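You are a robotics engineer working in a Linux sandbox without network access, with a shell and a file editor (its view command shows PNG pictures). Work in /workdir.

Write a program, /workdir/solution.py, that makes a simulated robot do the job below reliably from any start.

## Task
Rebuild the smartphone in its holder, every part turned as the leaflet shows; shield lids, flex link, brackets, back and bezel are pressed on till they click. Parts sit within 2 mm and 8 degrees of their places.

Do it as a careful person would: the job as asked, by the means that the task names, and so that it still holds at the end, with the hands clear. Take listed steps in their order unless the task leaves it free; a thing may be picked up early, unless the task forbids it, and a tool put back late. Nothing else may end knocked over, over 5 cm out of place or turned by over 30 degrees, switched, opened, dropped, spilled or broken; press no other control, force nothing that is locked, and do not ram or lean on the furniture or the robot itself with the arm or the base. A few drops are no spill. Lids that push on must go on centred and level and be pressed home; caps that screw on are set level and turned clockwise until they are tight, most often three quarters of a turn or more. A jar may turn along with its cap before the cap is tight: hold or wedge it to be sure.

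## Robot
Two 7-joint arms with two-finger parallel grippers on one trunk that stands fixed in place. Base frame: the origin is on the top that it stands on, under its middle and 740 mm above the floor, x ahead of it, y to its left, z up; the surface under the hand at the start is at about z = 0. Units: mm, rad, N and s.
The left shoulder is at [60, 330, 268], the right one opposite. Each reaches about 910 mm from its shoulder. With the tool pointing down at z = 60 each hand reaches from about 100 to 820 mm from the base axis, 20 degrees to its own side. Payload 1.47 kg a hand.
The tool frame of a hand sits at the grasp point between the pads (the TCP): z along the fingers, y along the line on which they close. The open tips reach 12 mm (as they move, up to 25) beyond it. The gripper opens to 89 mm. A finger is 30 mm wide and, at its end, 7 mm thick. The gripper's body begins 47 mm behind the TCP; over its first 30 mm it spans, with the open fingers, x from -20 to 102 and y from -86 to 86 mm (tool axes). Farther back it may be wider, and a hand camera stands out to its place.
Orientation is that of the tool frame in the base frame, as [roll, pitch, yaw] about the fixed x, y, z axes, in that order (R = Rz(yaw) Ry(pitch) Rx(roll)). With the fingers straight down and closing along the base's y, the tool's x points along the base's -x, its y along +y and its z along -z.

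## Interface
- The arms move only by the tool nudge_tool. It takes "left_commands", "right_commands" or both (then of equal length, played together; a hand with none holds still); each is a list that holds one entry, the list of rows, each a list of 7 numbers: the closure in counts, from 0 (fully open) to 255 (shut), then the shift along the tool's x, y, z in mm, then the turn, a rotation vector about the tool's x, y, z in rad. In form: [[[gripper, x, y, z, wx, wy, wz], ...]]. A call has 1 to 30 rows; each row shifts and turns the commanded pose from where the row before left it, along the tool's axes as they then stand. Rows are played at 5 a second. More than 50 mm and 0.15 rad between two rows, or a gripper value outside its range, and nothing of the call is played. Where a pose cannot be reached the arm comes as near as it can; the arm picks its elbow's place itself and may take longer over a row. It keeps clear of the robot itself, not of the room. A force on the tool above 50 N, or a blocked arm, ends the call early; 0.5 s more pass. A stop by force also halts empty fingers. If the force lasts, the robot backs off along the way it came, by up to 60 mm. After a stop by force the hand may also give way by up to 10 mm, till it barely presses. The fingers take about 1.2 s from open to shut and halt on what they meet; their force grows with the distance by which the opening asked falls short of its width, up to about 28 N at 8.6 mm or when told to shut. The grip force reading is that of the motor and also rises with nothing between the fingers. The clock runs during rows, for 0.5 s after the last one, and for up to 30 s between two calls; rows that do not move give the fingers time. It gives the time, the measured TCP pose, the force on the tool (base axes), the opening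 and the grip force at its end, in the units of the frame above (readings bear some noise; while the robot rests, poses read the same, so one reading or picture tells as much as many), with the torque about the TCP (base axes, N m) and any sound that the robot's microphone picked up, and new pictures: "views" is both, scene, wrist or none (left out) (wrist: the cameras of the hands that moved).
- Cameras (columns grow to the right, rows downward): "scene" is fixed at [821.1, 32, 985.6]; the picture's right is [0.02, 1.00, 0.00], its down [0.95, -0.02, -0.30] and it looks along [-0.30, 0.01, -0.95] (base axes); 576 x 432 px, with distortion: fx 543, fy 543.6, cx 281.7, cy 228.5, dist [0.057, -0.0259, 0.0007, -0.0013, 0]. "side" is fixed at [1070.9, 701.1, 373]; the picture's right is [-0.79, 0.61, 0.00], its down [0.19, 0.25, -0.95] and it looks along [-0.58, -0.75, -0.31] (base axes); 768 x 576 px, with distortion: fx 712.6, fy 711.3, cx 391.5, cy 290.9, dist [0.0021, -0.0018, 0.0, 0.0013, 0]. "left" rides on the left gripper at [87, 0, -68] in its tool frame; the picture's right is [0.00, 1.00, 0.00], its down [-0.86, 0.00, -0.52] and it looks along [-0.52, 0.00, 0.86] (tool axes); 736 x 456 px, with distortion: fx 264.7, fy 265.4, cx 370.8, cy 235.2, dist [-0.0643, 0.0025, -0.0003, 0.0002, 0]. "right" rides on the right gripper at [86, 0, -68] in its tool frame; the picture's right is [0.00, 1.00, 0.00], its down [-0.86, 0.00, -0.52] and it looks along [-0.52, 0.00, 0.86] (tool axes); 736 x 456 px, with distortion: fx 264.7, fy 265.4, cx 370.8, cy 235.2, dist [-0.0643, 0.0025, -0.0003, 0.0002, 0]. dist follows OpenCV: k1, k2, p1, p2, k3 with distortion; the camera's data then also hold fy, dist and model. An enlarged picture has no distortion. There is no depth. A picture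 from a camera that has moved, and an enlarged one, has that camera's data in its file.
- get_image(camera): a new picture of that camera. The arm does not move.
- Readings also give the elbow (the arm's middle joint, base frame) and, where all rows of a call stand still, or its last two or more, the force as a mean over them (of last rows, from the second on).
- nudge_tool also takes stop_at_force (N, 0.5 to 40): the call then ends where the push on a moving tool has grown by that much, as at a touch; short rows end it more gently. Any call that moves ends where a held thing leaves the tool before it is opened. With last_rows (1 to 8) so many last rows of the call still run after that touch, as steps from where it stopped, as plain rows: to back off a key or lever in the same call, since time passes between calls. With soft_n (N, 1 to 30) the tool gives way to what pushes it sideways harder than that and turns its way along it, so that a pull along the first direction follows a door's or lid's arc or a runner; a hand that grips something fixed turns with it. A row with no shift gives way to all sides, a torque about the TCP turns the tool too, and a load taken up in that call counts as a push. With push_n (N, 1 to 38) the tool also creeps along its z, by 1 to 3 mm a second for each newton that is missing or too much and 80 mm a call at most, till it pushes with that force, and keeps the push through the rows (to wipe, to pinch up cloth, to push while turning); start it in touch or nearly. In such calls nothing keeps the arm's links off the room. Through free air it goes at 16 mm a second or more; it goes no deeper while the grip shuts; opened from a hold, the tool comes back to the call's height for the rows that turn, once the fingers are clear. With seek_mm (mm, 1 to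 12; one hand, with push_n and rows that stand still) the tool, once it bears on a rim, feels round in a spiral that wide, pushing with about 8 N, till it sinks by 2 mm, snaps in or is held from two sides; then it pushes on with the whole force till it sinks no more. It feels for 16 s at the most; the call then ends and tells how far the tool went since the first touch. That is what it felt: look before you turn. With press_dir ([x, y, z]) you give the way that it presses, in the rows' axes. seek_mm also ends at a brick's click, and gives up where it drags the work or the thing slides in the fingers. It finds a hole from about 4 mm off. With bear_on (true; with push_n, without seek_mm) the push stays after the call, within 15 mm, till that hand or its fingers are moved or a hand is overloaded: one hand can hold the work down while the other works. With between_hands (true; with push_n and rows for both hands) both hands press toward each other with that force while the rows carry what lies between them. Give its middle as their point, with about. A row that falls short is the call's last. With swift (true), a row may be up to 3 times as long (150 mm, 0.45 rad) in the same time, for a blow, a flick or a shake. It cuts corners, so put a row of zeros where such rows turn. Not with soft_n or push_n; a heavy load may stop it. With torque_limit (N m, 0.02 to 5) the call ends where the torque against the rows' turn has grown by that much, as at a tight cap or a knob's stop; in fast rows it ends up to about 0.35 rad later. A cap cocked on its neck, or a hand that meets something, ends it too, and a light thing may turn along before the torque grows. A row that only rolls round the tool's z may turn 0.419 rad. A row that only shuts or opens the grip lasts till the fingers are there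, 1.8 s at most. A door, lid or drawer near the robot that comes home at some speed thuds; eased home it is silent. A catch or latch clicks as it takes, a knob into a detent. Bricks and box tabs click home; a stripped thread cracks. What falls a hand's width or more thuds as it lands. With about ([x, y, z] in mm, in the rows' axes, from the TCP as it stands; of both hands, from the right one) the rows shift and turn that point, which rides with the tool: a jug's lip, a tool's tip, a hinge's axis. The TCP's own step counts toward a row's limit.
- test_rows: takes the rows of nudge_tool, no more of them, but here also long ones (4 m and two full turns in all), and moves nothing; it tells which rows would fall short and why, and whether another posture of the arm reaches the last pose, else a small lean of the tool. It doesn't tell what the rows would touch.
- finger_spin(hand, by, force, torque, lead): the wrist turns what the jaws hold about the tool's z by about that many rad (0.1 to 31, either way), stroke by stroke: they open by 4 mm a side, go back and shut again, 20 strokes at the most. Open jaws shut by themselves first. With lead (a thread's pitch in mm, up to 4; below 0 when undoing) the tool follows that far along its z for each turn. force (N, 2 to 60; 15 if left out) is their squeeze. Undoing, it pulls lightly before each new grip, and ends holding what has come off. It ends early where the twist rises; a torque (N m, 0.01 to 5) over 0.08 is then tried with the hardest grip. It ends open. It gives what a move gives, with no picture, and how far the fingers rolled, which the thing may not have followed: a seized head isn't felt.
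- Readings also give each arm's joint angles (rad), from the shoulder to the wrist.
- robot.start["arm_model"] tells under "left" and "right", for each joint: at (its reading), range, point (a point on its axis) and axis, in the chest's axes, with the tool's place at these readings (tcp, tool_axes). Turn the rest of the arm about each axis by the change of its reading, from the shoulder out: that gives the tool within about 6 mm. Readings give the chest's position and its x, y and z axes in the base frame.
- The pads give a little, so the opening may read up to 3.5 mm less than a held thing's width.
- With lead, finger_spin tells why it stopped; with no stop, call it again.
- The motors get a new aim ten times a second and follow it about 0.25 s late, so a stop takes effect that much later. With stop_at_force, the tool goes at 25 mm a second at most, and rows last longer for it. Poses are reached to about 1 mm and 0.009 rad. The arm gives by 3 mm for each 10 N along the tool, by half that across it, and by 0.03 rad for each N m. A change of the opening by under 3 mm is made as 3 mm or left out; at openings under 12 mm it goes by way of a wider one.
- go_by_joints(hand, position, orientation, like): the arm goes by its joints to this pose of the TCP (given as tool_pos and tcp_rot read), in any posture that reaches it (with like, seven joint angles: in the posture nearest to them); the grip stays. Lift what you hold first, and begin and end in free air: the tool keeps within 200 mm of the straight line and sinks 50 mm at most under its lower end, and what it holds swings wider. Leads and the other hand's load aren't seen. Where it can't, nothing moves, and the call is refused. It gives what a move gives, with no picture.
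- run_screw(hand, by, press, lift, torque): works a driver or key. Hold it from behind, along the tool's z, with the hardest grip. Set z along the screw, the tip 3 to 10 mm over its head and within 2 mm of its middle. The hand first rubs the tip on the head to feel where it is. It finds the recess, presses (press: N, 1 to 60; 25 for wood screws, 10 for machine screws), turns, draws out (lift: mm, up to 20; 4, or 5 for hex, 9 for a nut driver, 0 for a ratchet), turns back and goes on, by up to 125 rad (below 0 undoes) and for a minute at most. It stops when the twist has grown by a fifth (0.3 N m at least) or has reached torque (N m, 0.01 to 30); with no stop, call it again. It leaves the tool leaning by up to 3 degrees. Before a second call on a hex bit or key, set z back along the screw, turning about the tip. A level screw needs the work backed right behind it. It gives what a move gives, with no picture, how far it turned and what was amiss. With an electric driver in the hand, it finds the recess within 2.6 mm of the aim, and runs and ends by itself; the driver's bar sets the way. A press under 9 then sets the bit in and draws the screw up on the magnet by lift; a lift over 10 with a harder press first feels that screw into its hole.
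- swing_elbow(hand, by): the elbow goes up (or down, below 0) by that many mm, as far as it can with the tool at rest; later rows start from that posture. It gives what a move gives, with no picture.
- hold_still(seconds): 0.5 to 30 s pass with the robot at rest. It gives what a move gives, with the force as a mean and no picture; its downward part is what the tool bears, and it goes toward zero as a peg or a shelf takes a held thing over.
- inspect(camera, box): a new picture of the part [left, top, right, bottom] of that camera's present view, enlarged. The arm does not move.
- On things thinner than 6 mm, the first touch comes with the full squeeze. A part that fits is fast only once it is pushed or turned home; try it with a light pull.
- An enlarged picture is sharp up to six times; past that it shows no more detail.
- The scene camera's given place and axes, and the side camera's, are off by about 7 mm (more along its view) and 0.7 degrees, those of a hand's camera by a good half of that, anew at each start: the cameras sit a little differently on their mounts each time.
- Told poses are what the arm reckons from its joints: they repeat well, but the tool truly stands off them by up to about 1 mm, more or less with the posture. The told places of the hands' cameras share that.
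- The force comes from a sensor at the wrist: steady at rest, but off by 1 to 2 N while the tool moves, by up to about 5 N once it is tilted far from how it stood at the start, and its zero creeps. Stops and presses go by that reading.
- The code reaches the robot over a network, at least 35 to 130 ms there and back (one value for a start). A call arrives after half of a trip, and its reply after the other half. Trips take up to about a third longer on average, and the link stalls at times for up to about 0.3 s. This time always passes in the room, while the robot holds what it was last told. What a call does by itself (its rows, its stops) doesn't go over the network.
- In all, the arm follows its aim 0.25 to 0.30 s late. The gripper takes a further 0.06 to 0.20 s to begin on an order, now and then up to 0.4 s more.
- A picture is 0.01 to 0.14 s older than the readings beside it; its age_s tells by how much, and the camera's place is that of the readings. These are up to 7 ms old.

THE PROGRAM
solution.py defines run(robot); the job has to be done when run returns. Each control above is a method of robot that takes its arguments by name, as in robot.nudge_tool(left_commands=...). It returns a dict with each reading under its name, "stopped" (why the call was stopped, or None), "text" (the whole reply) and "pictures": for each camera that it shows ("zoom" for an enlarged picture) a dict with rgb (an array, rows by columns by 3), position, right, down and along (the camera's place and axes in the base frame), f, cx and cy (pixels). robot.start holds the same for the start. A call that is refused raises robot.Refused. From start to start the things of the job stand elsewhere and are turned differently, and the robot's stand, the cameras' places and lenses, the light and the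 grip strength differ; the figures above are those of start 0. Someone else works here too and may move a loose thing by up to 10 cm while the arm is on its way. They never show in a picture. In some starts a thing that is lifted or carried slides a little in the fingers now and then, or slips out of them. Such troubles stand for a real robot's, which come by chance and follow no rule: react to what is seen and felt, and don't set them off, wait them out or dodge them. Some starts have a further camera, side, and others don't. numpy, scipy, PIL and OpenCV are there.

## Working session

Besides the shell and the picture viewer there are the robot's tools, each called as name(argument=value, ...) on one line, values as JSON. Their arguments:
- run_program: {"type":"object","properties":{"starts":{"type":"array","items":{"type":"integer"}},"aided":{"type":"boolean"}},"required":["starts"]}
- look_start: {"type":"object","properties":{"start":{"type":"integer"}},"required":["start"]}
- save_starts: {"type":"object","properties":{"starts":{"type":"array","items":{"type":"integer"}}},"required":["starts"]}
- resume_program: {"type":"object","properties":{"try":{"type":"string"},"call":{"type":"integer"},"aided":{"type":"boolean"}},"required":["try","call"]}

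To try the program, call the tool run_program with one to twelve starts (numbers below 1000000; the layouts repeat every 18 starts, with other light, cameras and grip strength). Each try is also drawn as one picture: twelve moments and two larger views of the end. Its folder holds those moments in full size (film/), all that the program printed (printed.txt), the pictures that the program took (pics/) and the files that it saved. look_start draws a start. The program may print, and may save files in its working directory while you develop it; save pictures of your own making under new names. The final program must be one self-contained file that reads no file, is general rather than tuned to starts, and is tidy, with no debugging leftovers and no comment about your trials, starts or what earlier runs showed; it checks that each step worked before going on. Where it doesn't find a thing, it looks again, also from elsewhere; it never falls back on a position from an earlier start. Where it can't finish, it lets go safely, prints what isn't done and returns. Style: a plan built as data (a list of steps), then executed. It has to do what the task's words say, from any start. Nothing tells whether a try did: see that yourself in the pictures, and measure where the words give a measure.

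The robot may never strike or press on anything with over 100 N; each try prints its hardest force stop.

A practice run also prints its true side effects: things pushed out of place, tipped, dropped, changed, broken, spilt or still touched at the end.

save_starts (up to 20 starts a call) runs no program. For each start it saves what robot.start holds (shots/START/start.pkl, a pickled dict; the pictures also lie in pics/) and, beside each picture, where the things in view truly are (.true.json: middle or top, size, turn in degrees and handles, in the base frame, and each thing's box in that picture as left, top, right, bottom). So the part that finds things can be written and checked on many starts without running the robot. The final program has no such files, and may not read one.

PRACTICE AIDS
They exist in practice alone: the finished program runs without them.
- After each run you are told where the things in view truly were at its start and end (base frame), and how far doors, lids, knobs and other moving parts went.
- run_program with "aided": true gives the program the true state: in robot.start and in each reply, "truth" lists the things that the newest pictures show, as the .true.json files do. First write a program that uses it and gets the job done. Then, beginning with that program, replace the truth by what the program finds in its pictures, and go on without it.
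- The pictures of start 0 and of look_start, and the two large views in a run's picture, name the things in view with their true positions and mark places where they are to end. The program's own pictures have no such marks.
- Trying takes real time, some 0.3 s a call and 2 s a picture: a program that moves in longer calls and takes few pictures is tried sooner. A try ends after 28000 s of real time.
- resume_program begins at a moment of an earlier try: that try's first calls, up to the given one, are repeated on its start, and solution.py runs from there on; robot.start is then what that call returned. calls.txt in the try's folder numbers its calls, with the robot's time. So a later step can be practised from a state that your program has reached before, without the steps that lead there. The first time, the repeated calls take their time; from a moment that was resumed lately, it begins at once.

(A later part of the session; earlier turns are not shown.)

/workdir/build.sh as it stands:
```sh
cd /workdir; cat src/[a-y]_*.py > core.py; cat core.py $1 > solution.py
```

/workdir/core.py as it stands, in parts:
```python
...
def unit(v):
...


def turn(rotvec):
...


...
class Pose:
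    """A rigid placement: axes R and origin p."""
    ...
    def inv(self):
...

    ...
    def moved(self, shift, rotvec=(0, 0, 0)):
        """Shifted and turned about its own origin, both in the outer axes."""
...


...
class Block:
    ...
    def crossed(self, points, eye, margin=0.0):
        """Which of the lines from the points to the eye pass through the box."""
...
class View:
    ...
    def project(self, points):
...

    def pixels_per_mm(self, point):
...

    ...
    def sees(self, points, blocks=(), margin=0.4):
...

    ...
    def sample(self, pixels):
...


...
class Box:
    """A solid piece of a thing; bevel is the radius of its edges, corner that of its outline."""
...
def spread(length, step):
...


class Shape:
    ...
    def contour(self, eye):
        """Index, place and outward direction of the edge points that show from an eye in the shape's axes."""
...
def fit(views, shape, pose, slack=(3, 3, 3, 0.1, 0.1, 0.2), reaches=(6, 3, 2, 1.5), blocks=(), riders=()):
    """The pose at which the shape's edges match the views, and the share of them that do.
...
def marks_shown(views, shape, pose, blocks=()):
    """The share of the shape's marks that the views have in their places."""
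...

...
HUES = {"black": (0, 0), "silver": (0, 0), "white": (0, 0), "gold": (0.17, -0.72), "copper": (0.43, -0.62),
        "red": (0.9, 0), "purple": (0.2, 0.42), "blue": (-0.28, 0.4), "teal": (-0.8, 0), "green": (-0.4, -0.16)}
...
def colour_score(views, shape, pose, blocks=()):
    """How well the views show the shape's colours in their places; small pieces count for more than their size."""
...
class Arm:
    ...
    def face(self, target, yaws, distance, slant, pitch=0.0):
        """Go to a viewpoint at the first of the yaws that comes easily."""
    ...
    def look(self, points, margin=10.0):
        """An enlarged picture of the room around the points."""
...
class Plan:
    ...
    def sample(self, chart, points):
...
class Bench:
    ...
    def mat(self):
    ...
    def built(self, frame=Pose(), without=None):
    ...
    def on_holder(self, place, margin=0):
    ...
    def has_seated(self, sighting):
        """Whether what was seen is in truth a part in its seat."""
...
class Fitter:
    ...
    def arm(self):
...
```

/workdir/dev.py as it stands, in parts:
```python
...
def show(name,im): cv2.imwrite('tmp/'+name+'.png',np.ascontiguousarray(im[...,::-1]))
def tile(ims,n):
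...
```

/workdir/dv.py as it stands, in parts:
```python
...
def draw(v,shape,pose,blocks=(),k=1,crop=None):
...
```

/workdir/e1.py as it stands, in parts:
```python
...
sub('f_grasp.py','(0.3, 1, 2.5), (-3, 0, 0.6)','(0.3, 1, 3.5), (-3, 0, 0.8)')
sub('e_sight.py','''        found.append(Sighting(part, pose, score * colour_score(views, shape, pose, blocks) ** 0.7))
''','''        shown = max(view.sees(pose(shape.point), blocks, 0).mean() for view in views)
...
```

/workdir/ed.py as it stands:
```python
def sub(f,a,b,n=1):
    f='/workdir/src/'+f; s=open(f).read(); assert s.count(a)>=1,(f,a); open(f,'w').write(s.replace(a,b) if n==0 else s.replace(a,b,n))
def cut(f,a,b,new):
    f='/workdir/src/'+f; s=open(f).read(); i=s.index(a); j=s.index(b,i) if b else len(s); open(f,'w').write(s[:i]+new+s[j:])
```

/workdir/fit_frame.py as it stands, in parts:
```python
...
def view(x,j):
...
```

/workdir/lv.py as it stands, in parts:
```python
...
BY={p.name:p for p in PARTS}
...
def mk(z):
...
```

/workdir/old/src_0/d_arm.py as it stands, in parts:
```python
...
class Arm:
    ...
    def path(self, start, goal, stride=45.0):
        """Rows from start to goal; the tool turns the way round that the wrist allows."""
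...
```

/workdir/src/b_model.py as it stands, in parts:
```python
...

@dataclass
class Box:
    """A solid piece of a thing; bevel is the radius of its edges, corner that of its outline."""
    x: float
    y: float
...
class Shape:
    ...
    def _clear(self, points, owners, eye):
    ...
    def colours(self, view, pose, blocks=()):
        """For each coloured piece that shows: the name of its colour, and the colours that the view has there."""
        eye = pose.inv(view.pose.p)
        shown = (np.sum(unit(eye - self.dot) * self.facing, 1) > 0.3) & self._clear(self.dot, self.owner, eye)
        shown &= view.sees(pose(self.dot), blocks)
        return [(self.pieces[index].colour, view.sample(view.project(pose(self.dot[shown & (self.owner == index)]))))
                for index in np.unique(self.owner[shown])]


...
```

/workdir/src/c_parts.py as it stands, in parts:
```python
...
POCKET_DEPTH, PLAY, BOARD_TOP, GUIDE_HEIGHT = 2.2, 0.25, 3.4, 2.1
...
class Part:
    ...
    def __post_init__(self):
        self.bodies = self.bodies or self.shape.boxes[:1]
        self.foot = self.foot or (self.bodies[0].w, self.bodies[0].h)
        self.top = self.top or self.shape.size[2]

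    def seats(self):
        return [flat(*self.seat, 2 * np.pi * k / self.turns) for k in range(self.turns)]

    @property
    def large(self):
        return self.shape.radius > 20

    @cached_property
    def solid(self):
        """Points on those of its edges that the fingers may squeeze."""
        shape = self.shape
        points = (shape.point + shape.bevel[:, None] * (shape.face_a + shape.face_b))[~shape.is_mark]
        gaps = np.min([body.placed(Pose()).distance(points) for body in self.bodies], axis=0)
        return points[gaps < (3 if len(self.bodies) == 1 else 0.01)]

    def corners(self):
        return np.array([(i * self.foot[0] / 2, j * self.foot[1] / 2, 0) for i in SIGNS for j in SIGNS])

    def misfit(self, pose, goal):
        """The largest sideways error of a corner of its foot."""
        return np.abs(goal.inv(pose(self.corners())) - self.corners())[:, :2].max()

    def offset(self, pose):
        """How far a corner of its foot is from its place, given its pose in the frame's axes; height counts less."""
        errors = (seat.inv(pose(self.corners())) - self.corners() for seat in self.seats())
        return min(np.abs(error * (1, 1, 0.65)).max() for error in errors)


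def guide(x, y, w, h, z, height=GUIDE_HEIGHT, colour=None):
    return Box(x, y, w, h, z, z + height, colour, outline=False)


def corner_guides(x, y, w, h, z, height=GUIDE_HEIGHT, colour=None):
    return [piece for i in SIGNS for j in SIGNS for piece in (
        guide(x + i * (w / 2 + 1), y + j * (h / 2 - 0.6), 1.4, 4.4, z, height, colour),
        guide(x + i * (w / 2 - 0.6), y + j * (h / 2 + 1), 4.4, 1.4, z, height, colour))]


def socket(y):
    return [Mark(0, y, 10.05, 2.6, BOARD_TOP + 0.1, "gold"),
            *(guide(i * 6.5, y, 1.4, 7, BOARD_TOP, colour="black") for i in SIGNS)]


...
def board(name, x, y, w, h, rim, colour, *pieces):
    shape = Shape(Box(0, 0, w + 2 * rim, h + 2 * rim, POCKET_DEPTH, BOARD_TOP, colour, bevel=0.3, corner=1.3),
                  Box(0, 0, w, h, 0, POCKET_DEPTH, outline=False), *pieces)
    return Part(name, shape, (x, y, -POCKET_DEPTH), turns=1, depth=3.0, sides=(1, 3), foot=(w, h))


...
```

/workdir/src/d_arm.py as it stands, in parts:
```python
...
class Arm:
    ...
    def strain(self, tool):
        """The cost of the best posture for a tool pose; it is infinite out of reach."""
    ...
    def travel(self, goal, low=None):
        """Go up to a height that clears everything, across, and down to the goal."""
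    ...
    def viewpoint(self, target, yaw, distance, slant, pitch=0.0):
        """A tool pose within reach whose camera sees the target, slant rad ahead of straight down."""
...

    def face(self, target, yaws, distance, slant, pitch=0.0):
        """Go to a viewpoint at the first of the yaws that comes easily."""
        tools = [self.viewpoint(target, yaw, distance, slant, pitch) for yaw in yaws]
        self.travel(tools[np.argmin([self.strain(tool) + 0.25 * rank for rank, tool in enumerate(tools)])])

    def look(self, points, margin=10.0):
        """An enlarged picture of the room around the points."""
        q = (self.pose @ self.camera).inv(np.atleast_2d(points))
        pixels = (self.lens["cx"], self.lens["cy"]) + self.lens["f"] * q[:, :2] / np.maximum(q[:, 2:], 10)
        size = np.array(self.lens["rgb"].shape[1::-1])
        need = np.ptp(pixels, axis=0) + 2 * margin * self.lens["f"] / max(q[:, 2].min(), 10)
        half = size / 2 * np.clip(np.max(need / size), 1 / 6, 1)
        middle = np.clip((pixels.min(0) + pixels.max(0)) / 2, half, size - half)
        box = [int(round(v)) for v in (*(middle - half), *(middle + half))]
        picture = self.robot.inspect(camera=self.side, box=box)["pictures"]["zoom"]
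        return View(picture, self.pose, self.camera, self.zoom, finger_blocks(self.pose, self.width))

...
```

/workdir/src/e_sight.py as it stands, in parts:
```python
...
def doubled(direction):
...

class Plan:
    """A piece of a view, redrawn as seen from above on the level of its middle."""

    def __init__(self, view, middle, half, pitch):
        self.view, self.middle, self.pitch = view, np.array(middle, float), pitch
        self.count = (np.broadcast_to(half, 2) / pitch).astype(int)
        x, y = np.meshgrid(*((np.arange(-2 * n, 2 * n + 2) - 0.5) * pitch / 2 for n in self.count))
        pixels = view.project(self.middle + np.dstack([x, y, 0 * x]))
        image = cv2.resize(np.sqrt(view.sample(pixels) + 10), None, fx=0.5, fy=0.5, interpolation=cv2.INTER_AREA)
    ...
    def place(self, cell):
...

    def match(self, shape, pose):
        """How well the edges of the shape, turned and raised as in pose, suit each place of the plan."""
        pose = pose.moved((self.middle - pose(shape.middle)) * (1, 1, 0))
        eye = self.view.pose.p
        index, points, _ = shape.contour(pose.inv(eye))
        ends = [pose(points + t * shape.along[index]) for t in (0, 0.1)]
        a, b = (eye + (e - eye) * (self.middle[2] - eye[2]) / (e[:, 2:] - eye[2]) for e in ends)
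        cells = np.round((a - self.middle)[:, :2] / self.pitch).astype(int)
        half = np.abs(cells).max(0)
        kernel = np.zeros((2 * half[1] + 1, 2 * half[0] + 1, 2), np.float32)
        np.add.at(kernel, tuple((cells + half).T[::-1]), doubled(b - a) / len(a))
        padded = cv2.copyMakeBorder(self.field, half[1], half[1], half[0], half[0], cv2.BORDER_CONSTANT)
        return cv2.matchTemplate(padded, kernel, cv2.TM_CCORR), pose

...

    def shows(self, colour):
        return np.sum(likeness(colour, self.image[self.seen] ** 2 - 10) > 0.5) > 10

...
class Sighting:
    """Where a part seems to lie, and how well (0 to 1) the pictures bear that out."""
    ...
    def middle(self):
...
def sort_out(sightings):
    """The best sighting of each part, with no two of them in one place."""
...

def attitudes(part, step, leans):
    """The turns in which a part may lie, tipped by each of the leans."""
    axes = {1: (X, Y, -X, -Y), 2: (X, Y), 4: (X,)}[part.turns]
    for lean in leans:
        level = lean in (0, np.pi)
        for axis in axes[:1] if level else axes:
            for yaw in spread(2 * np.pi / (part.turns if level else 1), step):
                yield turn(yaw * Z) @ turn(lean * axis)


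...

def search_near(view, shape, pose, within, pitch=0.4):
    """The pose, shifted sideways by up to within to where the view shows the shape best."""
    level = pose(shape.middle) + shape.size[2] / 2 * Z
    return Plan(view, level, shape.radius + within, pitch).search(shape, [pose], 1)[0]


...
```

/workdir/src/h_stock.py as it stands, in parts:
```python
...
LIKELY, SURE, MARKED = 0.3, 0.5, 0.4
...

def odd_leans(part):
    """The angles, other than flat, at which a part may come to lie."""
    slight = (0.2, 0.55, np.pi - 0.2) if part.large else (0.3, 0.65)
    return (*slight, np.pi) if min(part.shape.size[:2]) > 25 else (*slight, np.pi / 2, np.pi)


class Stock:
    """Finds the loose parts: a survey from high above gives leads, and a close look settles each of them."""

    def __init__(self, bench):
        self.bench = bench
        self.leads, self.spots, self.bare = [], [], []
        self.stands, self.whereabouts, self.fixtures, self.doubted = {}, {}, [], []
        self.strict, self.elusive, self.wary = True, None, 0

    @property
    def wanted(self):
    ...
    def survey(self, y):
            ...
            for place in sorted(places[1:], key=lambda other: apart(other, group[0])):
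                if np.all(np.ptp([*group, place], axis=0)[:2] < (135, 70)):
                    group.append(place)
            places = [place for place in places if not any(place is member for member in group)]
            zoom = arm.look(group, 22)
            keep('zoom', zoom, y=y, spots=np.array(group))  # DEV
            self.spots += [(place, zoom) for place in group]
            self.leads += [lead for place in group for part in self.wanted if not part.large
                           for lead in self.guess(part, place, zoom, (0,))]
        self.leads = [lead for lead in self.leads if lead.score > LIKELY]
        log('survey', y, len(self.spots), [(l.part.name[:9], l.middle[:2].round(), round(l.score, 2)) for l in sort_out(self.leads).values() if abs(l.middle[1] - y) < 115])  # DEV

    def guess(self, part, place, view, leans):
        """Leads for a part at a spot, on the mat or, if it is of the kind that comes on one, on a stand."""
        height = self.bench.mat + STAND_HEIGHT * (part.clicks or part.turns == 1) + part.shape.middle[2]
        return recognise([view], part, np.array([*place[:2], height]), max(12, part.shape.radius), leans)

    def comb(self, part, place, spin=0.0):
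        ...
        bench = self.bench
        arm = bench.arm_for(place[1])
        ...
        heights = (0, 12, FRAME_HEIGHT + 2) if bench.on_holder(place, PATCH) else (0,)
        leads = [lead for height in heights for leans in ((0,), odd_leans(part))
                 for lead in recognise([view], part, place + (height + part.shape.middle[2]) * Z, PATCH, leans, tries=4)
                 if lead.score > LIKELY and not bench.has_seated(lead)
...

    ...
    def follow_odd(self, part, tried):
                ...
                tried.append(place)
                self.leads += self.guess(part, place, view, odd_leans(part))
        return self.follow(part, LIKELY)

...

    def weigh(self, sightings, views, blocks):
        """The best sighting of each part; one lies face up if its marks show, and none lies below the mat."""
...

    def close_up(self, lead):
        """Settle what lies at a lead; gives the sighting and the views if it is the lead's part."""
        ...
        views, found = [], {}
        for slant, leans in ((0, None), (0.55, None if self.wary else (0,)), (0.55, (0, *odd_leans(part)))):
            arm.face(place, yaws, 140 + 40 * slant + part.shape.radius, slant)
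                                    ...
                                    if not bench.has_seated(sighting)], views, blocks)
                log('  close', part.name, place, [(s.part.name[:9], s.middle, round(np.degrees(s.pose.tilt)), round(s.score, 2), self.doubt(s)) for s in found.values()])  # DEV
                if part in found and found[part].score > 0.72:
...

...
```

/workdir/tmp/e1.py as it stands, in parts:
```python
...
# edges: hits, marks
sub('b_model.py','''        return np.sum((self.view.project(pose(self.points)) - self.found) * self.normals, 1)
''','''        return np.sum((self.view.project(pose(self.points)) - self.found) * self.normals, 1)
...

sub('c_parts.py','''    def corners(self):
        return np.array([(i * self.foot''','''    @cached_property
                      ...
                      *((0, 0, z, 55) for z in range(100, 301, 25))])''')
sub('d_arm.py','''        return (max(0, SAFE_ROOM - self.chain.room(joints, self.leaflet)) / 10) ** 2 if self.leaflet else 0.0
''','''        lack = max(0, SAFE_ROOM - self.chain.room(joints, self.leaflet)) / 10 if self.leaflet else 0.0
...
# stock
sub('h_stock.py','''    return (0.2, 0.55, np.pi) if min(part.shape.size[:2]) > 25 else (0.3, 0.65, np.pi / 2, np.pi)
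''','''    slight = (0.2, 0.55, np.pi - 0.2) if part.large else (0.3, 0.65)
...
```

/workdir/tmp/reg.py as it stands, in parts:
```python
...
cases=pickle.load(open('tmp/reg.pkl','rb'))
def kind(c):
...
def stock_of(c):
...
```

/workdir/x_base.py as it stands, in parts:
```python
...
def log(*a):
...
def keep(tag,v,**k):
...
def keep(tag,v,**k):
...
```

```bash
cd /workdir && cat > tmp/e.py <<'E'
from ed import *
cut('e_sight.py','    def match(self, shape, pose):','    def shows(self, colour):','''    @property
    def slope(self):
        """How far a thing seems to move over the plan for each mm that it rises."""
        sight = self.middle - self.view.pose.p
        return sight[:2] / -sight[2]

    def match(self, shape, pose):
        """How well the edges of the shape, as it lies in the plan's middle, suit each place of the plan."""
        eye = self.view.pose.p
        index, points, _ = shape.contour(pose.inv(eye))
        ends = [pose(points + t * shape.along[index]) for t in (0, 0.1)]
        a, b = (eye + (e - eye) * (self.middle[2] - eye[2]) / (e[:, 2:] - eye[2]) for e in ends)
        cells = np.round((a - self.middle)[:, :2] / self.pitch).astype(int)
        half = np.abs(cells).max(0)
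        kernel = np.zeros((2 * half[1] + 1, 2 * half[0] + 1, 2), np.float32)
        np.add.at(kernel, tuple((cells + half).T[::-1]), doubled(b - a) / len(a))
        padded = cv2.copyMakeBorder(self.field, half[1], half[1], half[0], half[0], cv2.BORDER_CONSTANT)
        return cv2.matchTemplate(padded, kernel, cv2.TM_CCORR)

    def search(self, shape, poses, keep=2, others=()):
        """The best matches among the poses, each shifted anywhere in the plan, as (score, pose).

        With plans of the same place from other views, the poses also slide along this view's line of sight.
        """
        rises, found = spread(28, 2 * self.pitch) if others else np.zeros(1), []
        shifts = [np.round(np.outer(rises, plan.slope - self.slope) / self.pitch).astype(int) for plan in others]
        for pose in poses:
            pose = pose.moved((self.middle - pose(shape.middle)) * (1, 1, 0))
            stack = sum((shifted(plan.match(shape, pose), shift) for plan, shift in zip(others, shifts)),
                        self.match(shape, pose)[None])
            scores = stack.max(0) / (1 + len(others))
            for _ in range(keep):
                _, score, _, cell = cv2.minMaxLoc(scores)
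                rise = rises[stack[:, cell[1], cell[0]].argmax()]
                found.append((score, pose.moved(self.place(cell) - self.middle + rise * np.r_[-self.slope, 1])))
                cv2.circle(scores, cell, 5, -1, -1)
        return sorted(found, key=lambda item: -item[0])

''')
sub('e_sight.py','''class Plan:''','''def shifted(chart, shifts):
    """Copies of a map, each read from further along by one of the shifts."""
    margin = np.abs(shifts).max()
    windows = np.lib.stride_tricks.sliding_window_view(np.pad(chart, margin), chart.shape)
    return windows[tuple((margin + shifts).T[::-1])]


class Plan:''')
cut('e_sight.py','def attitudes(part, step, leans):','def search_near(','''LEVEL, OVERTURNED = (0, 0), (np.pi, np.pi)
ASKEW = (0.01, 1.0), (1.0, 2.2), (2.2, 3.13), OVERTURNED


def attitudes(part, step, band):
    """The turns in which a part may lie, tipped about one of its edges by an angle within the band."""
    level = band[0] == band[1]
    for axis in (X,) if level else {1: (X, Y, -X, -Y), 2: (X, Y), 4: (X,)}[part.turns]:
        length = part.shape.size[:2] @ np.abs(axis[1::-1])
        for lean in np.linspace(0, np.pi, 1 + 8 * int(np.ceil(length / 50))):
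            if band[0] <= lean <= band[1] and length * np.sin(lean) < 45:
                for yaw in spread(2 * np.pi / (part.turns if level else 1), step):
                    yield turn(yaw * Z) @ turn(lean * axis)


def recognise(views, part, middle, half, band=LEVEL, blocks=(), tries=2):
    """The best sightings of a part whose middle lies within half of the given one."""
    shape, level = part.shape, band[0] == band[1]
    pitch = float(np.clip(shape.radius / 28, 0.4, 2)) * (1 if level else 1.3)
    plans = [Plan(view, middle + shape.size[2] / 2 * Z, np.add(half, shape.radius), pitch) for view in views]
    colours = [piece.colour for piece in shape.pieces[:3 if band is LEVEL else 1] if any(HUES.get(piece.colour, ()))]
    if not all(any(plan.shows(colour) for plan in plans) for colour in colours):
        return []
    poses = [Pose(middle - R @ shape.middle, R) for R in attitudes(part, min(2.6 * pitch / shape.radius, 0.2), band)]
    matches = plans[0].search(shape, poses, others=plans[1:])[:(15 if level else 25) * tries]
    matches = [(score * colour_score(views, shape, pose), pose) for score, pose in matches]
    starts, found = [], []
    for score, pose in sorted(matches, key=lambda item: -item[0]):
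        if score > 0.12 and len(starts) < tries and all(
                np.linalg.norm(pose.p - q.p) + shape.radius * np.linalg.norm(pose.R - q.R) > 8 * pitch for q in starts):
            starts.append(pose)
    for pose in starts:
        lean, reaches = (0.005, (6, 3, 2, 1.5)) if level else (0.2, (9, 6, 4, 3, 2, 1.5))
        pose, score = fit(views, shape, pose, (3, 3, 3, lean, lean, 0.2), reaches, blocks)
        shown = max(view.sees(pose(shape.point), blocks, 0).mean() for view in views)
        found.append(Sighting(part, pose, score * min(1, shown / 0.55) * colour_score(views, shape, pose, blocks) ** 0.7))
    return sorted(found, key=lambda sighting: -sighting.score)


''')
cut('h_stock.py','\n\ndef odd_leans(part):','\n\nclass Stock:','')
sub('h_stock.py','self.guess(part, place, zoom, (0,))]','self.guess(part, place, zoom, LEVEL)]')
sub('h_stock.py','def guess(self, part, place, view, leans):','def guess(self, part, place, view, band):')
sub('h_stock.py','max(12, part.shape.radius), leans)','max(12, part.shape.radius), band)')
sub('h_stock.py','for height in heights for leans in ((0,), odd_leans(part))','for height in heights for band in (LEVEL, *ASKEW)')
sub('h_stock.py','PATCH, leans, tries=4)','PATCH, band, tries=3)')
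sub('h_stock.py','self.leads += self.guess(part, place, view, odd_leans(part))','self.leads += [lead for band in ASKEW for lead in self.guess(part, place, view, band)]')
cut('h_stock.py','    def weigh(self, sightings, views, blocks):','    def close_up(self, lead):','''    def identify(self, views, parts, place, blocks, askew):
        """The best sighting of each part at a place; one lies face up if its marks show, and none lies below the mat."""
        sightings = [sighting for part in parts
                     for band in (LEVEL, *(ASKEW if askew else () if part.shape.marks else (OVERTURNED,)))
                     for sighting in recognise(views, part, place, 14, band, blocks, 2 if band is LEVEL else 3)
                     if not self.bench.has_seated(sighting)]
        marked = [s for s in sightings if s.pose.tilt < 1 and s.part.shape.marks]
        blank = [s for s in marked if marks_shown(views, s.part.shape, s.pose, blocks) < MARKED]
        face_up = {s.part for s in marked if s not in blank and s.score > SURE}
        weighed = []
        for s in sightings:
            sunk = self.bench.mat - 1.5 - s.pose(s.part.solid)[:, 2].min()
            odd = s.pose.tilt > 0.03 and (s.pose.tilt < 3.11 or bool(s.part.shape.marks))
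            if s not in blank and (s.pose.tilt < 2.4 or s.part not in face_up):
                weighed.append(Sighting(s.part, s.pose, s.score - 0.08 * odd - 0.04 * max(0, sunk)))
        return sort_out(weighed)

''')
cut('h_stock.py','        for slant, leans in ((0, None)',"                log('  close'",'''        for slant in (0, 0.55, 0.55):
            arm.face(place, yaws, 140 + 40 * slant + part.shape.radius, slant)
            views.append(arm.look([place], part.shape.radius + 25))
            keep('close', views[-1], part=part.name, P=lead.pose)  # DEV
            if len(views) > 1 + bool(self.wary):
                found = self.identify(views, rivals, place, blocks, len(views) > 2)
''')
sub('c_parts.py',"Box(0, 0, w, h, 0, POCKET_DEPTH, outline=False), *pieces)","Box(0, 0, w, h, 0, POCKET_DEPTH, outline=False), *pieces,\n                  Box(0, 0, w - 1.5, h - 1.5, 0, 0.05, \"silver\", outline=False))")
E
PYTHONPATH=$PYTHONPATH:. python tmp/e.py && sh build.sh x_base.py && cat > tmp/regcmp.py <<'E'
import sys; sys.path.insert(0,'tmp')
from reg import *
import os
def load(n): return pickle.load(open(f'tmp/reg_{n}.pkl','rb')) if os.path.exists(f'tmp/reg_{n}.pkl') else {}
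def verdict(c,r):
    if not r or r[2]<0.5: return 'miss'
    P=Pose(r[0],r[1]); t=c['truth']; part=BY[c['part']]
    if not t: return 'up' if P.tilt<.1 else 'down' if P.tilt>3 else 'odd'
    d=np.linalg.norm(P(part.shape.middle)-t['centre'])
    return 'ok' if d<4.5 and abs(np.degrees(P.tilt)-t['tilt'])<10 else 'att' if d<6 else 'false'
def txt(c,r):
    if not r: return '-'
    P=Pose(r[0],r[1]); return f"{P(BY[c['part']].shape.middle).round()} t{np.degrees(P.tilt):.0f} {r[2]:.2f}"
if __name__=='__main__':
  import collections
  a,b=load(sys.argv[1]),load(sys.argv[2]); C=collections.Counter()
  for i in a:
    if i not in b: continue
    c=cases[i]; va,vb=verdict(c,a[i][0]),verdict(c,b[i][0]); C[va,vb]+=1
    if (va!=vb or (len(sys.argv)>3 and vb in sys.argv[3].split(','))): print(i,c['run'],c['g'][0],c['part'][:12],c['truth'] and (c['truth']['centre'],c['truth']['tilt']),'|',va,txt(c,a[i][0]),'|',vb,txt(c,b[i][0]))
  print(C,'cpu',*[round(np.mean([x[i][1] for i in a if i in b]),1) for x in (a,b)])
E
export PYTHONPATH=$PYTHONPATH:. OMP_NUM_THREADS=1 OPENBLAS_NUM_THREADS=1; timeout 500 python tmp/reg.py new_odd odd; python tmp/regcmp.py old_odd new_odd miss,att,false
```

```text
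112 039_start17 171 vibration un ([373.0, 248.0, 9.0], 90) | miss [374. 250.  12.] t176 0.26 | ok [373. 248.   9.] t90 0.68
149 039_start3 143 antenna ([630.0, -243.0, 5.0], 15) | att [ 630. -243.    8.] t0 0.93 | att [ 630. -243.    8.] t0 0.93
151 039_start3 152 antenna ([630.0, -243.0, 5.0], 15) | att [ 630. -243.    7.] t0 0.60 | att [ 630. -243.    7.] t0 0.61
195 040_start0 45 earpiece ([474.0, 38.0, 9.0], 90) | ok [474.  38.   9.] t90 0.83 | miss [474.  38.  17.] t92 0.41
197 040_start0 53 earpiece ([474.0, 38.0, 9.0], 90) | ok [474.  38.   9.] t93 0.77 | att [475.  38.  14.] t110 0.50
199 040_start0 61 earpiece ([474.0, 38.0, 9.0], 90) | miss [474.  38.  18.] t93 0.37 | ok [474.  38.   9.] t100 0.58
200 040_start0 65 earpiece ([474.0, 38.0, 9.0], 90) | miss [474.  38.  17.] t93 0.30 | att [476.  38.  15.] t117 0.52
204 040_start0 78 earpiece ([474.0, 38.0, 9.0], 90) | miss [474.  38.  16.] t87 0.39 | att [475.  38.  13.] t117 0.56
207 040_start0 94 earpiece ([474.0, 38.0, 9.0], 90) | miss [474.  38.  17.] t87 0.40 | att [476.  38.  14.] t113 0.51
211 040_start0 114 earpiece ([474.0, 38.0, 9.0], 90) | miss [474.  38.  17.] t87 0.35 | false [476.  38.  15.] t118 0.53
220 040_start0 156 earpiece ([474.0, 38.0, 9.0], 90) | att [475.  38.  10.] t174 0.67 | false [475.  38.  16.] t111 0.50
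233 040_start0 274 main board ([535.0, -54.0, 16.0], 24) | false [534. -52.   8.] t177 0.63 | ok [535. -54.  17.] t24 0.61
356 040_start11 43 earpiece ([398.0, 132.0, 10.0], 90) | miss [398. 132.  10.] t89 0.44 | miss [398. 132.  10.] t90 0.40
360 040_start11 56 earpiece ([398.0, 132.0, 10.0], 90) | miss [398. 132.  11.] t91 0.49 | miss [398. 132.  11.] t91 0.49
366 040_start11 80 earpiece ([398.0, 132.0, 10.0], 90) | miss [398. 132.  10.] t90 0.47 | miss [396. 132.  11.] t112 0.43
373 040_start11 107 earpiece ([398.0, 132.0, 10.0], 90) | miss [398. 132.   9.] t90 0.48 | miss [400. 133.  19.] t113 0.31
379 040_start11 144 earpiece ([398.0, 132.0, 10.0], 90) | miss [398. 132.  10.] t90 0.41 | miss [398. 132.  10.] t89 0.42
384 040_start11 160 earpiece ([398.0, 132.0, 10.0], 90) | miss [398. 132.  10.] t89 0.39 | miss [398. 132.  10.] t89 0.40
423 040_start11 370 vibration un ([509.0, 177.0, 9.0], 90) | miss [509. 177.   8.] t91 0.26 | ok [508. 177.   9.] t90 0.60
441 040_start11 451 vibration un ([509.0, 177.0, 9.0], 90) | ok [508. 177.   9.] t90 0.54 | miss [508. 177.   9.] t90 0.47
617 040_start16 129 charging boa ([544.0, 210.0, 14.0], 58) | miss [544. 211.  13.] t50 0.36 | ok [544. 211.  14.] t59 0.59
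619 040_start16 140 charging boa ([544.0, 210.0, 14.0], 58) | miss [544. 211.  13.] t46 0.39 | ok [544. 211.  14.] t59 0.76
626 040_start16 167 charging boa ([544.0, 210.0, 14.0], 58) | miss [544. 212.  13.] t42 0.36 | ok [544. 211.  15.] t59 0.69
635 040_start16 214 charging boa ([544.0, 210.0, 14.0], 58) | miss [544. 211.  14.] t44 0.41 | ok [544. 211.  14.] t59 0.68
638 040_start16 228 charging boa ([544.0, 210.0, 14.0], 58) | miss [544. 211.  14.] t47 0.43 | ok [544. 211.  15.] t59 0.76
645 040_start16 255 charging boa ([544.0, 210.0, 14.0], 58) | miss [544. 211.  13.] t46 0.43 | ok [544. 211.  14.] t59 0.71
646 040_start16 260 charging boa ([544.0, 210.0, 14.0], 58) | miss [545. 206.   7.] t172 0.32 | ok [544. 210.  14.] t62 0.53
653 040_start16 283 charging boa ([544.0, 210.0, 14.0], 58) | miss [544. 212.  15.] t39 0.28 | ok [544. 211.  14.] t62 0.59
654 040_start16 293 charging boa ([544.0, 210.0, 14.0], 58) | miss [544. 212.  15.] t41 0.30 | miss [543. 210.  15.] t118 0.48
662 040_start16 323 charging boa ([544.0, 210.0, 14.0], 58) | miss [544. 212.  15.] t40 0.29 | ok [544. 210.  14.] t62 0.58
686 040_start16 528 flex link ([479.0, 314.0, 9.0], 123) | miss [479. 314.  13.] t178 0.29 | ok [479. 314.  10.] t125 0.76
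687 040_start16 532 flex link ([479.0, 314.0, 9.0], 123) | miss [477. 315.   8.] t171 0.40 | ok [479. 314.  10.] t125 0.79
691 040_start16 545 flex link ([479.0, 314.0, 9.0], 123) | miss [480. 314.  13.] t177 0.40 | ok [479. 314.   9.] t124 0.73
692 040_start16 555 flex link ([479.0, 314.0, 9.0], 123) | miss [480. 314.  14.] t179 0.38 | ok [479. 314.  10.] t125 0.78
696 040_start16 575 flex link ([479.0, 314.0, 9.0], 123) | miss [480. 314.  14.] t180 0.35 | ok [479. 314.  10.] t125 0.68
Counter({('ok', 'ok'): 49, ('miss', 'ok'): 17, ('miss', 'miss'): 7, ('miss', 'att'): 3, ('att', 'att'): 2, ('ok', 'miss'): 2, ('ok', 'att'): 1, ('miss', 'false'): 1, ('att', 'false'): 1, ('false', 'ok'): 1}) cpu 1.8 5.9
```

```bash
cd /workdir && (export PYTHONPATH=$PYTHONPATH:. OMP_NUM_THREADS=1 OPENBLAS_NUM_THREADS=1; nohup python tmp/reg.py new_odd odd > /dev/null 2>&1 &) ; cat > tmp/regv.py <<'E'
import sys; sys.path.insert(0,'tmp')
from regcmp import *
R={}
for n in sys.argv[1].split(','): R.update(load(n))
ims=[]
for i in map(int,sys.argv[2:]):
    c=cases[i]; r=R.get(i,(None,))[0]; part=BY[c['part']]; st=stock_of(c); b=st.bench
    blocks=b.built(b.frame) if b.on_holder(c['place'],30) else []
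    for k in range(3):
        if k>=len(c['views']): ims.append(np.zeros((300,400,3),np.uint8)); continue
        v=mk(c['views'][k]); im=draw(v,part.shape,Pose(r[0],r[1]),blocks) if r else np.clip(v.rgb,0,255).astype(np.uint8)
        p=np.array(c['truth']['centre']) if c['truth'] and kind(c)!='far' else c['place']
        m=v.project(p); h=(part.shape.radius+8)*v.pixels_per_mm(p)
        im=cv2.resize(cv2.getRectSubPix(im,(int(2.67*h),int(2*h)),tuple(map(float,m))),(400,300),interpolation=cv2.INTER_CUBIC)
        im=(255*(im/255)**.7).astype(np.uint8); cv2.putText(im,f"{i} {txt(c,r)}",(3,15),0,.5,(255,0,0),1); ims.append(im)
show('a',tile(ims,3))
E
PYTHONPATH=$PYTHONPATH:. python tmp/regv.py old_odd 195 204 360 149
```

```text
(no output)
```

View /workdir/tmp/a.png

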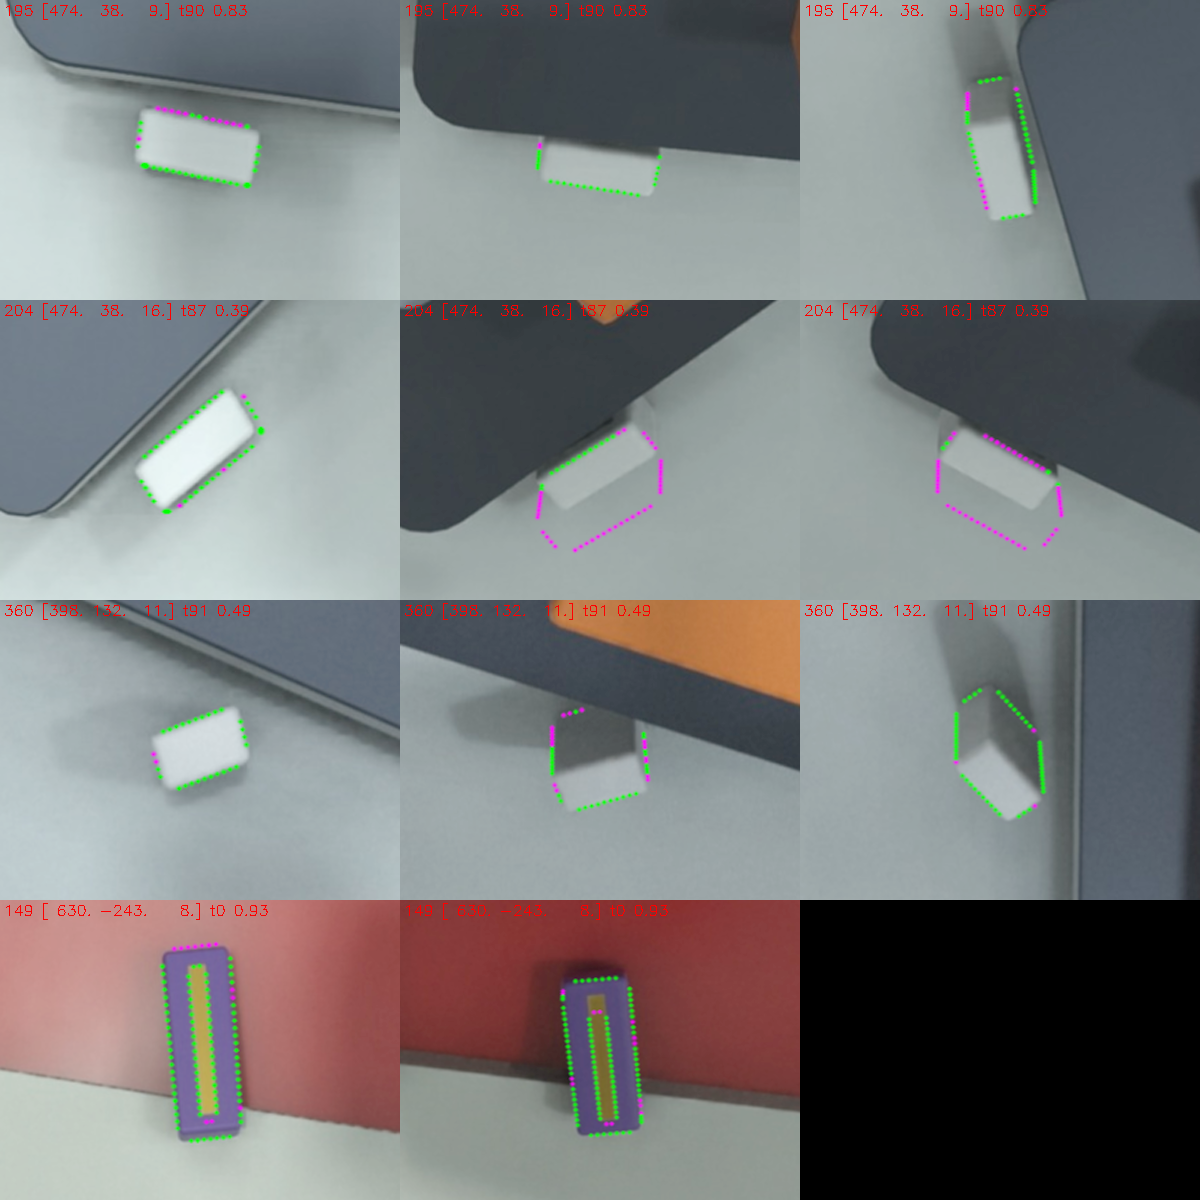

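```bash
cd /workdir && pkill -f "reg.py new_odd"; cat > tmp/e.py <<'E'
from ed import *
cut('b_model.py','        """For each coloured piece that shows','\n\n@dataclass\nclass Edges','''        """For each coloured piece that shows: the name of its colour, and what the view has there, less the shade."""
        eye = pose.inv(view.pose.p)
        shown = (np.sum(unit(eye - self.dot) * self.facing, 1) > 0.3) & self._clear(self.dot, self.owner, eye)
        shown &= view.sees(pose(self.dot), blocks)
        lit = np.clip(0.55 + 0.6 * self.facing @ pose.R[2], 0.55, 1)
        rgb = view.sample(view.project(pose(self.dot))) / lit[:, None]
        return [(self.pieces[index].colour, rgb[shown & (self.owner == index)]) for index in np.unique(self.owner[shown])]
''')
cut('d_arm.py','    def face(self, target','    def look(self','''    def face(self, target, yaws, distance, slant, pitch=0.0, blocks=()):
        """Go to a viewpoint at the first of the yaws that comes easily and has none of the blocks in the way."""
        def cost(rank, tool):
            eye = (tool @ self.camera).p
            hidden = any(b.crossed(target - np.array([3 * Z, 6 * Z]), eye).all() for b in blocks)
            return self.strain(tool) + 0.25 * rank + 2 * hidden

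        tools = (self.viewpoint(target, yaw, distance, slant, pitch) for yaw in yaws)
        self.travel(min(enumerate(tools), key=lambda item: cost(*item))[1])

''')
E
PYTHONPATH=$PYTHONPATH:. python tmp/e.py; grep -n "arm.face(place, yaws, 140 + 40" src/h_stock.py; cat tmp/reg_old.log; ls -la tmp/reg_*; pgrep -af reg.py
```

```text
200:            arm.face(place, yaws, 140 + 40 * slant + part.shape.radius, slant)
-rw-r--r-- 1 agent agent   935 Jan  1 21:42 tmp/reg_new_odd.pkl
-rw-r--r-- 1 agent agent     0 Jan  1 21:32 tmp/reg_old.log
-rw-r--r-- 1 agent agent 38541 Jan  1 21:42 tmp/reg_old_none.pkl
-rw-r--r-- 1 agent agent 26191 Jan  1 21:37 tmp/reg_old_odd.pkl
4542 sh -c python tmp/reg.py old_odd odd; python tmp/reg.py old_none none; python tmp/reg.py old_far far 3; python tmp/reg.py old_flat flat 3
```

```bash
cd /workdir && cat > tmp/e.py <<'E'
from ed import *
sub('d_arm.py','''            eye = (tool @ self.camera).p
            hidden = any(b.crossed(target - np.array([3 * Z, 6 * Z]), eye).all() for b in blocks)
''','''            hidden = any(b.crossed(np.array([target - 5 * Z]), (tool @ self.camera).p)[0] for b in blocks)
''')
sub('h_stock.py','arm.face(place, yaws, 140 + 40 * slant + part.shape.radius, slant)','arm.face(place, yaws, 140 + 40 * slant + part.shape.radius, slant, blocks=blocks)')
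E
PYTHONPATH=$PYTHONPATH:. python tmp/e.py;  sh build.sh x_base.py; export PYTHONPATH=$PYTHONPATH:. OMP_NUM_THREADS=1 OPENBLAS_NUM_THREADS=1; timeout 575 python tmp/reg.py new_none none; python tmp/regcmp.py old_none new_none
```

```text
60 039_start14 283 bezel None | down [595. 380.  15.] t179 0.69 | up [595. 380.  14.] t0 0.77
169 039_start3 292 silver brack None | up [417. 153.  16.] t0 0.79 | miss [417. 152.   4.] t180 0.34
171 039_start3 314 bezel None | down [546. 344.  15.] t179 0.67 | up [546. 344.  15.] t0 0.73
244 040_start0 370 black bracke None | up [628.  13.  33.] t0 0.72 | down [628.  13.  38.] t180 0.73
245 040_start0 381 black bracke None | up [631.  12.  35.] t0 0.82 | down [631.  12.  38.] t180 0.82
256 040_start0 447 black bracke None | up [626.  13.  33.] t0 0.63 | down [626.  12.  37.] t180 0.72
261 040_start0 474 silver brack None | up [484. 116.   3.] t0 0.73 | down [484. 117.   8.] t180 0.93
262 040_start0 480 silver brack None | up [537. 123.   3.] t0 0.77 | down [536. 123.   7.] t180 0.94
263 040_start0 484 silver brack None | up [537. 123.   5.] t0 0.75 | down [537. 123.   7.] t180 0.82
268 040_start0 503 silver brack None | miss [562. 161.   7.] t169 0.46 | down [561. 160.   8.] t180 0.52
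287 040_start0 587 silver brack None | miss [ 269. -141.   10.] t82 0.42 | odd [ 269. -135.    9.] t76 0.63
524 040_start12 302 silver brack None | miss [ 257. -157.    7.] t167 0.36 | odd [ 258. -166.    8.] t71 0.51
562 040_start13 305 silver brack None | up [465. 140.  15.] t0 0.76 | miss [465. 141.   7.] t180 0.25
564 040_start13 327 bezel None | down [595. 331.  14.] t179 0.65 | up [595. 331.  14.] t0 0.76
590 040_start15 258 silver brack None | up [465. 240.  17.] t0 0.81 | miss [465. 238.  11.] t180 0.38
592 040_start15 280 bezel None | down [595. 430.  15.] t179 0.66 | up [595. 430.  15.] t0 0.70
599 040_start15 315 bezel None | down [532. 547.   6.] t179 0.65 | odd [532. 547.   6.] t171 0.74
600 040_start15 320 bezel None | miss [531. 550.   6.] t170 0.50 | odd [532. 551.   6.] t159 0.54
735 040_start2 297 bezel None | down [595. 430.  14.] t179 0.74 | up [595. 430.  14.] t0 0.76
922 040_start7 350 silver brack None | up [465. 240.  17.] t0 0.88 | miss [466. 239.   7.] t180 0.29
923 040_start7 357 silver brack None | miss [461. 148.  28.] t161 0.35 | odd [461. 144.  22.] t30 0.67
930 040_start7 381 silver brack None | up [477. 508.  10.] t0 0.80 | down [476. 507.  15.] t180 0.70
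935 040_start7 419 bezel None | miss [594. 415.  14.] t21 0.44 | odd [594. 416.  14.] t28 0.71
936 040_start7 428 bezel None | miss [594. 416.  14.] t20 0.45 | odd [594. 416.  14.] t28 0.63
940 040_start7 447 bezel None | miss [594. 415.  14.] t24 0.48 | odd [594. 416.  14.] t28 0.80
1041 040_start9 271 black bracke None | miss [457.  96.  16.] t0 0.29 | odd [458.  96.  11.] t122 0.71
Counter({('up', 'up'): 61, ('miss', 'miss'): 55, ('down', 'down'): 24, ('miss', 'odd'): 8, ('up', 'down'): 7, ('odd', 'odd'): 5, ('down', 'up'): 5, ('up', 'miss'): 4, ('miss', 'down'): 1, ('down', 'odd'): 1}) cpu 1.5 3.3
```

```bash
cd /workdir && export PYTHONPATH=$PYTHONPATH:. OMP_NUM_THREADS=1 OPENBLAS_NUM_THREADS=1; python tmp/regv.py old_none 169 562 922 930; cat > tmp/dbg.py <<'E'
import sys; sys.path.insert(0,'tmp')
from regcmp import *
import core
for i in map(int,sys.argv[1:]):
    c=cases[i]; st=stock_of(c); b=st.bench; part=BY[c['part']]; V=[mk(z) for z in c['views']]; place=c['place']
    blocks=b.built(b.frame) if b.on_holder(place,30) else []
    print(i,c['part'],place,len(V),c['truth'] and c['truth']['centre'])
    for band in (LEVEL,*ASKEW):
        print('  ',np.round(band,1),[(s.middle.round(1).tolist(),round(np.degrees(s.pose.tilt)),round(float(s.score),2),round(colour_score(V,part.shape,s.pose,blocks),2),round(float(marks_shown(V,part.shape,s.pose,blocks)),2)) for s in recognise(V,part,place,14,band,blocks,3)])
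E
python tmp/dbg.py 169 562 922 930
```

```text
169 silver bracket [417.17 153.55  15.88] 2 None
   [0 0] [([417.0, 152.0, 4.3], 0, 0.25, 0.88, 1.0), ([417.0, 152.6, 3.5], 0, 0.25, 0.87, 1.0), ([421.3, 151.5, 10.1], 0, 0.14, 0.87, 1.0)]
   [0. 1.] [([419.2, 155.1, 4.6], 36, 0.49, 0.85, 1.0), ([417.4, 154.6, 6.6], 3, 0.37, 0.86, 1.0), ([416.8, 155.3, 2.6], 25, 0.33, 0.86, 1.0)]
   [1.  2.2] [([417.0, 153.2, 15.0], 120, 0.48, 0.95, 1.0), ([409.2, 154.9, -0.7], 95, 0.42, 0.93, 1.0), ([419.5, 149.6, 13.7], 92, 0.33, 0.87, 1.0)]
   [2.2 3.1] [([417.1, 154.3, 4.8], 171, 0.39, 0.86, 1.0), ([417.2, 154.4, 4.6], 174, 0.37, 0.86, 1.0), ([415.5, 154.3, 4.6], 142, 0.24, 0.84, 1.0)]
   [3.1 3.1] [([417.5, 151.9, 4.1], 180, 0.39, 0.85, 1.0), ([417.1, 152.6, 3.6], 180, 0.28, 0.84, 1.0), ([421.3, 154.3, 8.2], 180, 0.13, 0.88, 1.0)]
562 silver bracket [465.13 140.05  16.68] 2 None
   [0 0] [([465.2, 140.7, 3.7], 0, 0.26, 0.91, 1.0), ([465.2, 140.2, 3.2], 0, 0.22, 0.91, 1.0), ([469.5, 139.0, 11.1], 0, 0.17, 0.92, 1.0)]
   [0. 1.] [([467.4, 139.2, 4.1], 36, 0.46, 0.87, 1.0), ([465.3, 139.2, 10.9], 11, 0.4, 0.93, 1.0), ([465.4, 138.2, 6.1], 2, 0.39, 0.91, 1.0)]
   [1.  2.2] [([466.9, 138.8, 10.7], 87, 0.46, 0.89, 1.0), ([472.6, 137.7, 13.9], 87, 0.4, 0.9, 1.0), ([467.6, 138.7, 13.1], 93, 0.36, 0.91, 1.0)]
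   [2.2 3.1] [([463.8, 139.2, 5.7], 143, 0.35, 0.83, 1.0), ([465.3, 140.9, 9.3], 173, 0.32, 0.91, 1.0), ([465.4, 140.5, 6.3], 171, 0.29, 0.88, 1.0)]
   [3.1 3.1] [([465.2, 140.6, 7.4], 180, 0.25, 0.9, 1.0), ([465.2, 140.6, 6.6], 180, 0.22, 0.89, 1.0), ([470.6, 138.7, 7.8], 180, 0.14, 0.95, 1.0)]
922 silver bracket [464.94 239.63  15.57] 2 None
   [0 0] [([465.2, 234.1, 16.3], 0, 0.58, 0.92, 1.0), ([465.6, 241.0, 1.3], 0, 0.37, 0.87, 1.0), ([465.2, 241.7, 0.6], 0, 0.29, 0.87, 1.0)]
   [0. 1.] [([466.1, 237.7, 3.3], 30, 0.44, 0.84, 1.0), ([465.7, 239.3, 1.4], 2, 0.37, 0.87, 1.0), ([465.6, 238.1, 4.6], 8, 0.35, 0.86, 1.0)]
   [1.  2.2] [([472.5, 238.6, 14.4], 89, 0.48, 0.82, 1.0), ([460.7, 238.6, 1.2], 88, 0.4, 0.89, 1.0), ([467.5, 238.3, 13.4], 91, 0.38, 0.85, 1.0)]
   [2.2 3.1] [([464.8, 238.6, 8.5], 151, 0.46, 0.82, 1.0), ([465.3, 241.8, 6.3], 171, 0.42, 0.84, 1.0), ([465.2, 239.4, 6.3], 170, 0.39, 0.84, 1.0)]
   [3.1 3.1] [([465.2, 239.6, 5.2], 180, 0.31, 0.86, 1.0), ([465.6, 239.4, 7.3], 180, 0.29, 0.84, 1.0), ([461.6, 239.4, 10.7], 180, 0.18, 0.94, 1.0)]
930 silver bracket [473.25 506.11  21.42] 2 None
   [0 0] [([476.0, 507.1, 15.6], 0, 0.71, 0.97, 1.0), ([475.4, 506.9, 12.1], 0, 0.66, 0.97, 1.0), ([479.0, 508.4, 18.3], 0, 0.64, 0.97, 1.0)]
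   [0. 1.] [([476.9, 507.5, 11.3], 15, 0.77, 0.97, 1.0), ([476.7, 507.5, 11.6], 22, 0.75, 0.97, 1.0), ([477.5, 507.9, 10.5], 21, 0.7, 0.97, 1.0)]
   [1.  2.2] [([478.4, 503.3, 13.6], 65, 0.58, 0.94, 1.0), ([475.9, 500.0, 11.7], 90, 0.37, 0.94, 1.0), ([458.6, 546.1, 14.2], 75, 0.28, 0.7, 1.0)]
   [2.2 3.1] [([476.4, 507.3, 13.1], 161, 0.7, 0.97, 1.0), ([476.8, 507.3, 12.3], 174, 0.7, 0.97, 1.0), ([476.5, 507.4, 13.4], 157, 0.64, 0.97, 1.0)]
   [3.1 3.1] [([476.2, 507.3, 14.6], 180, 0.7, 0.96, 1.0), ([476.6, 507.5, 11.8], 180, 0.69, 0.97, 1.0), ([479.3, 508.6, 19.4], 180, 0.67, 0.97, 1.0)]
```

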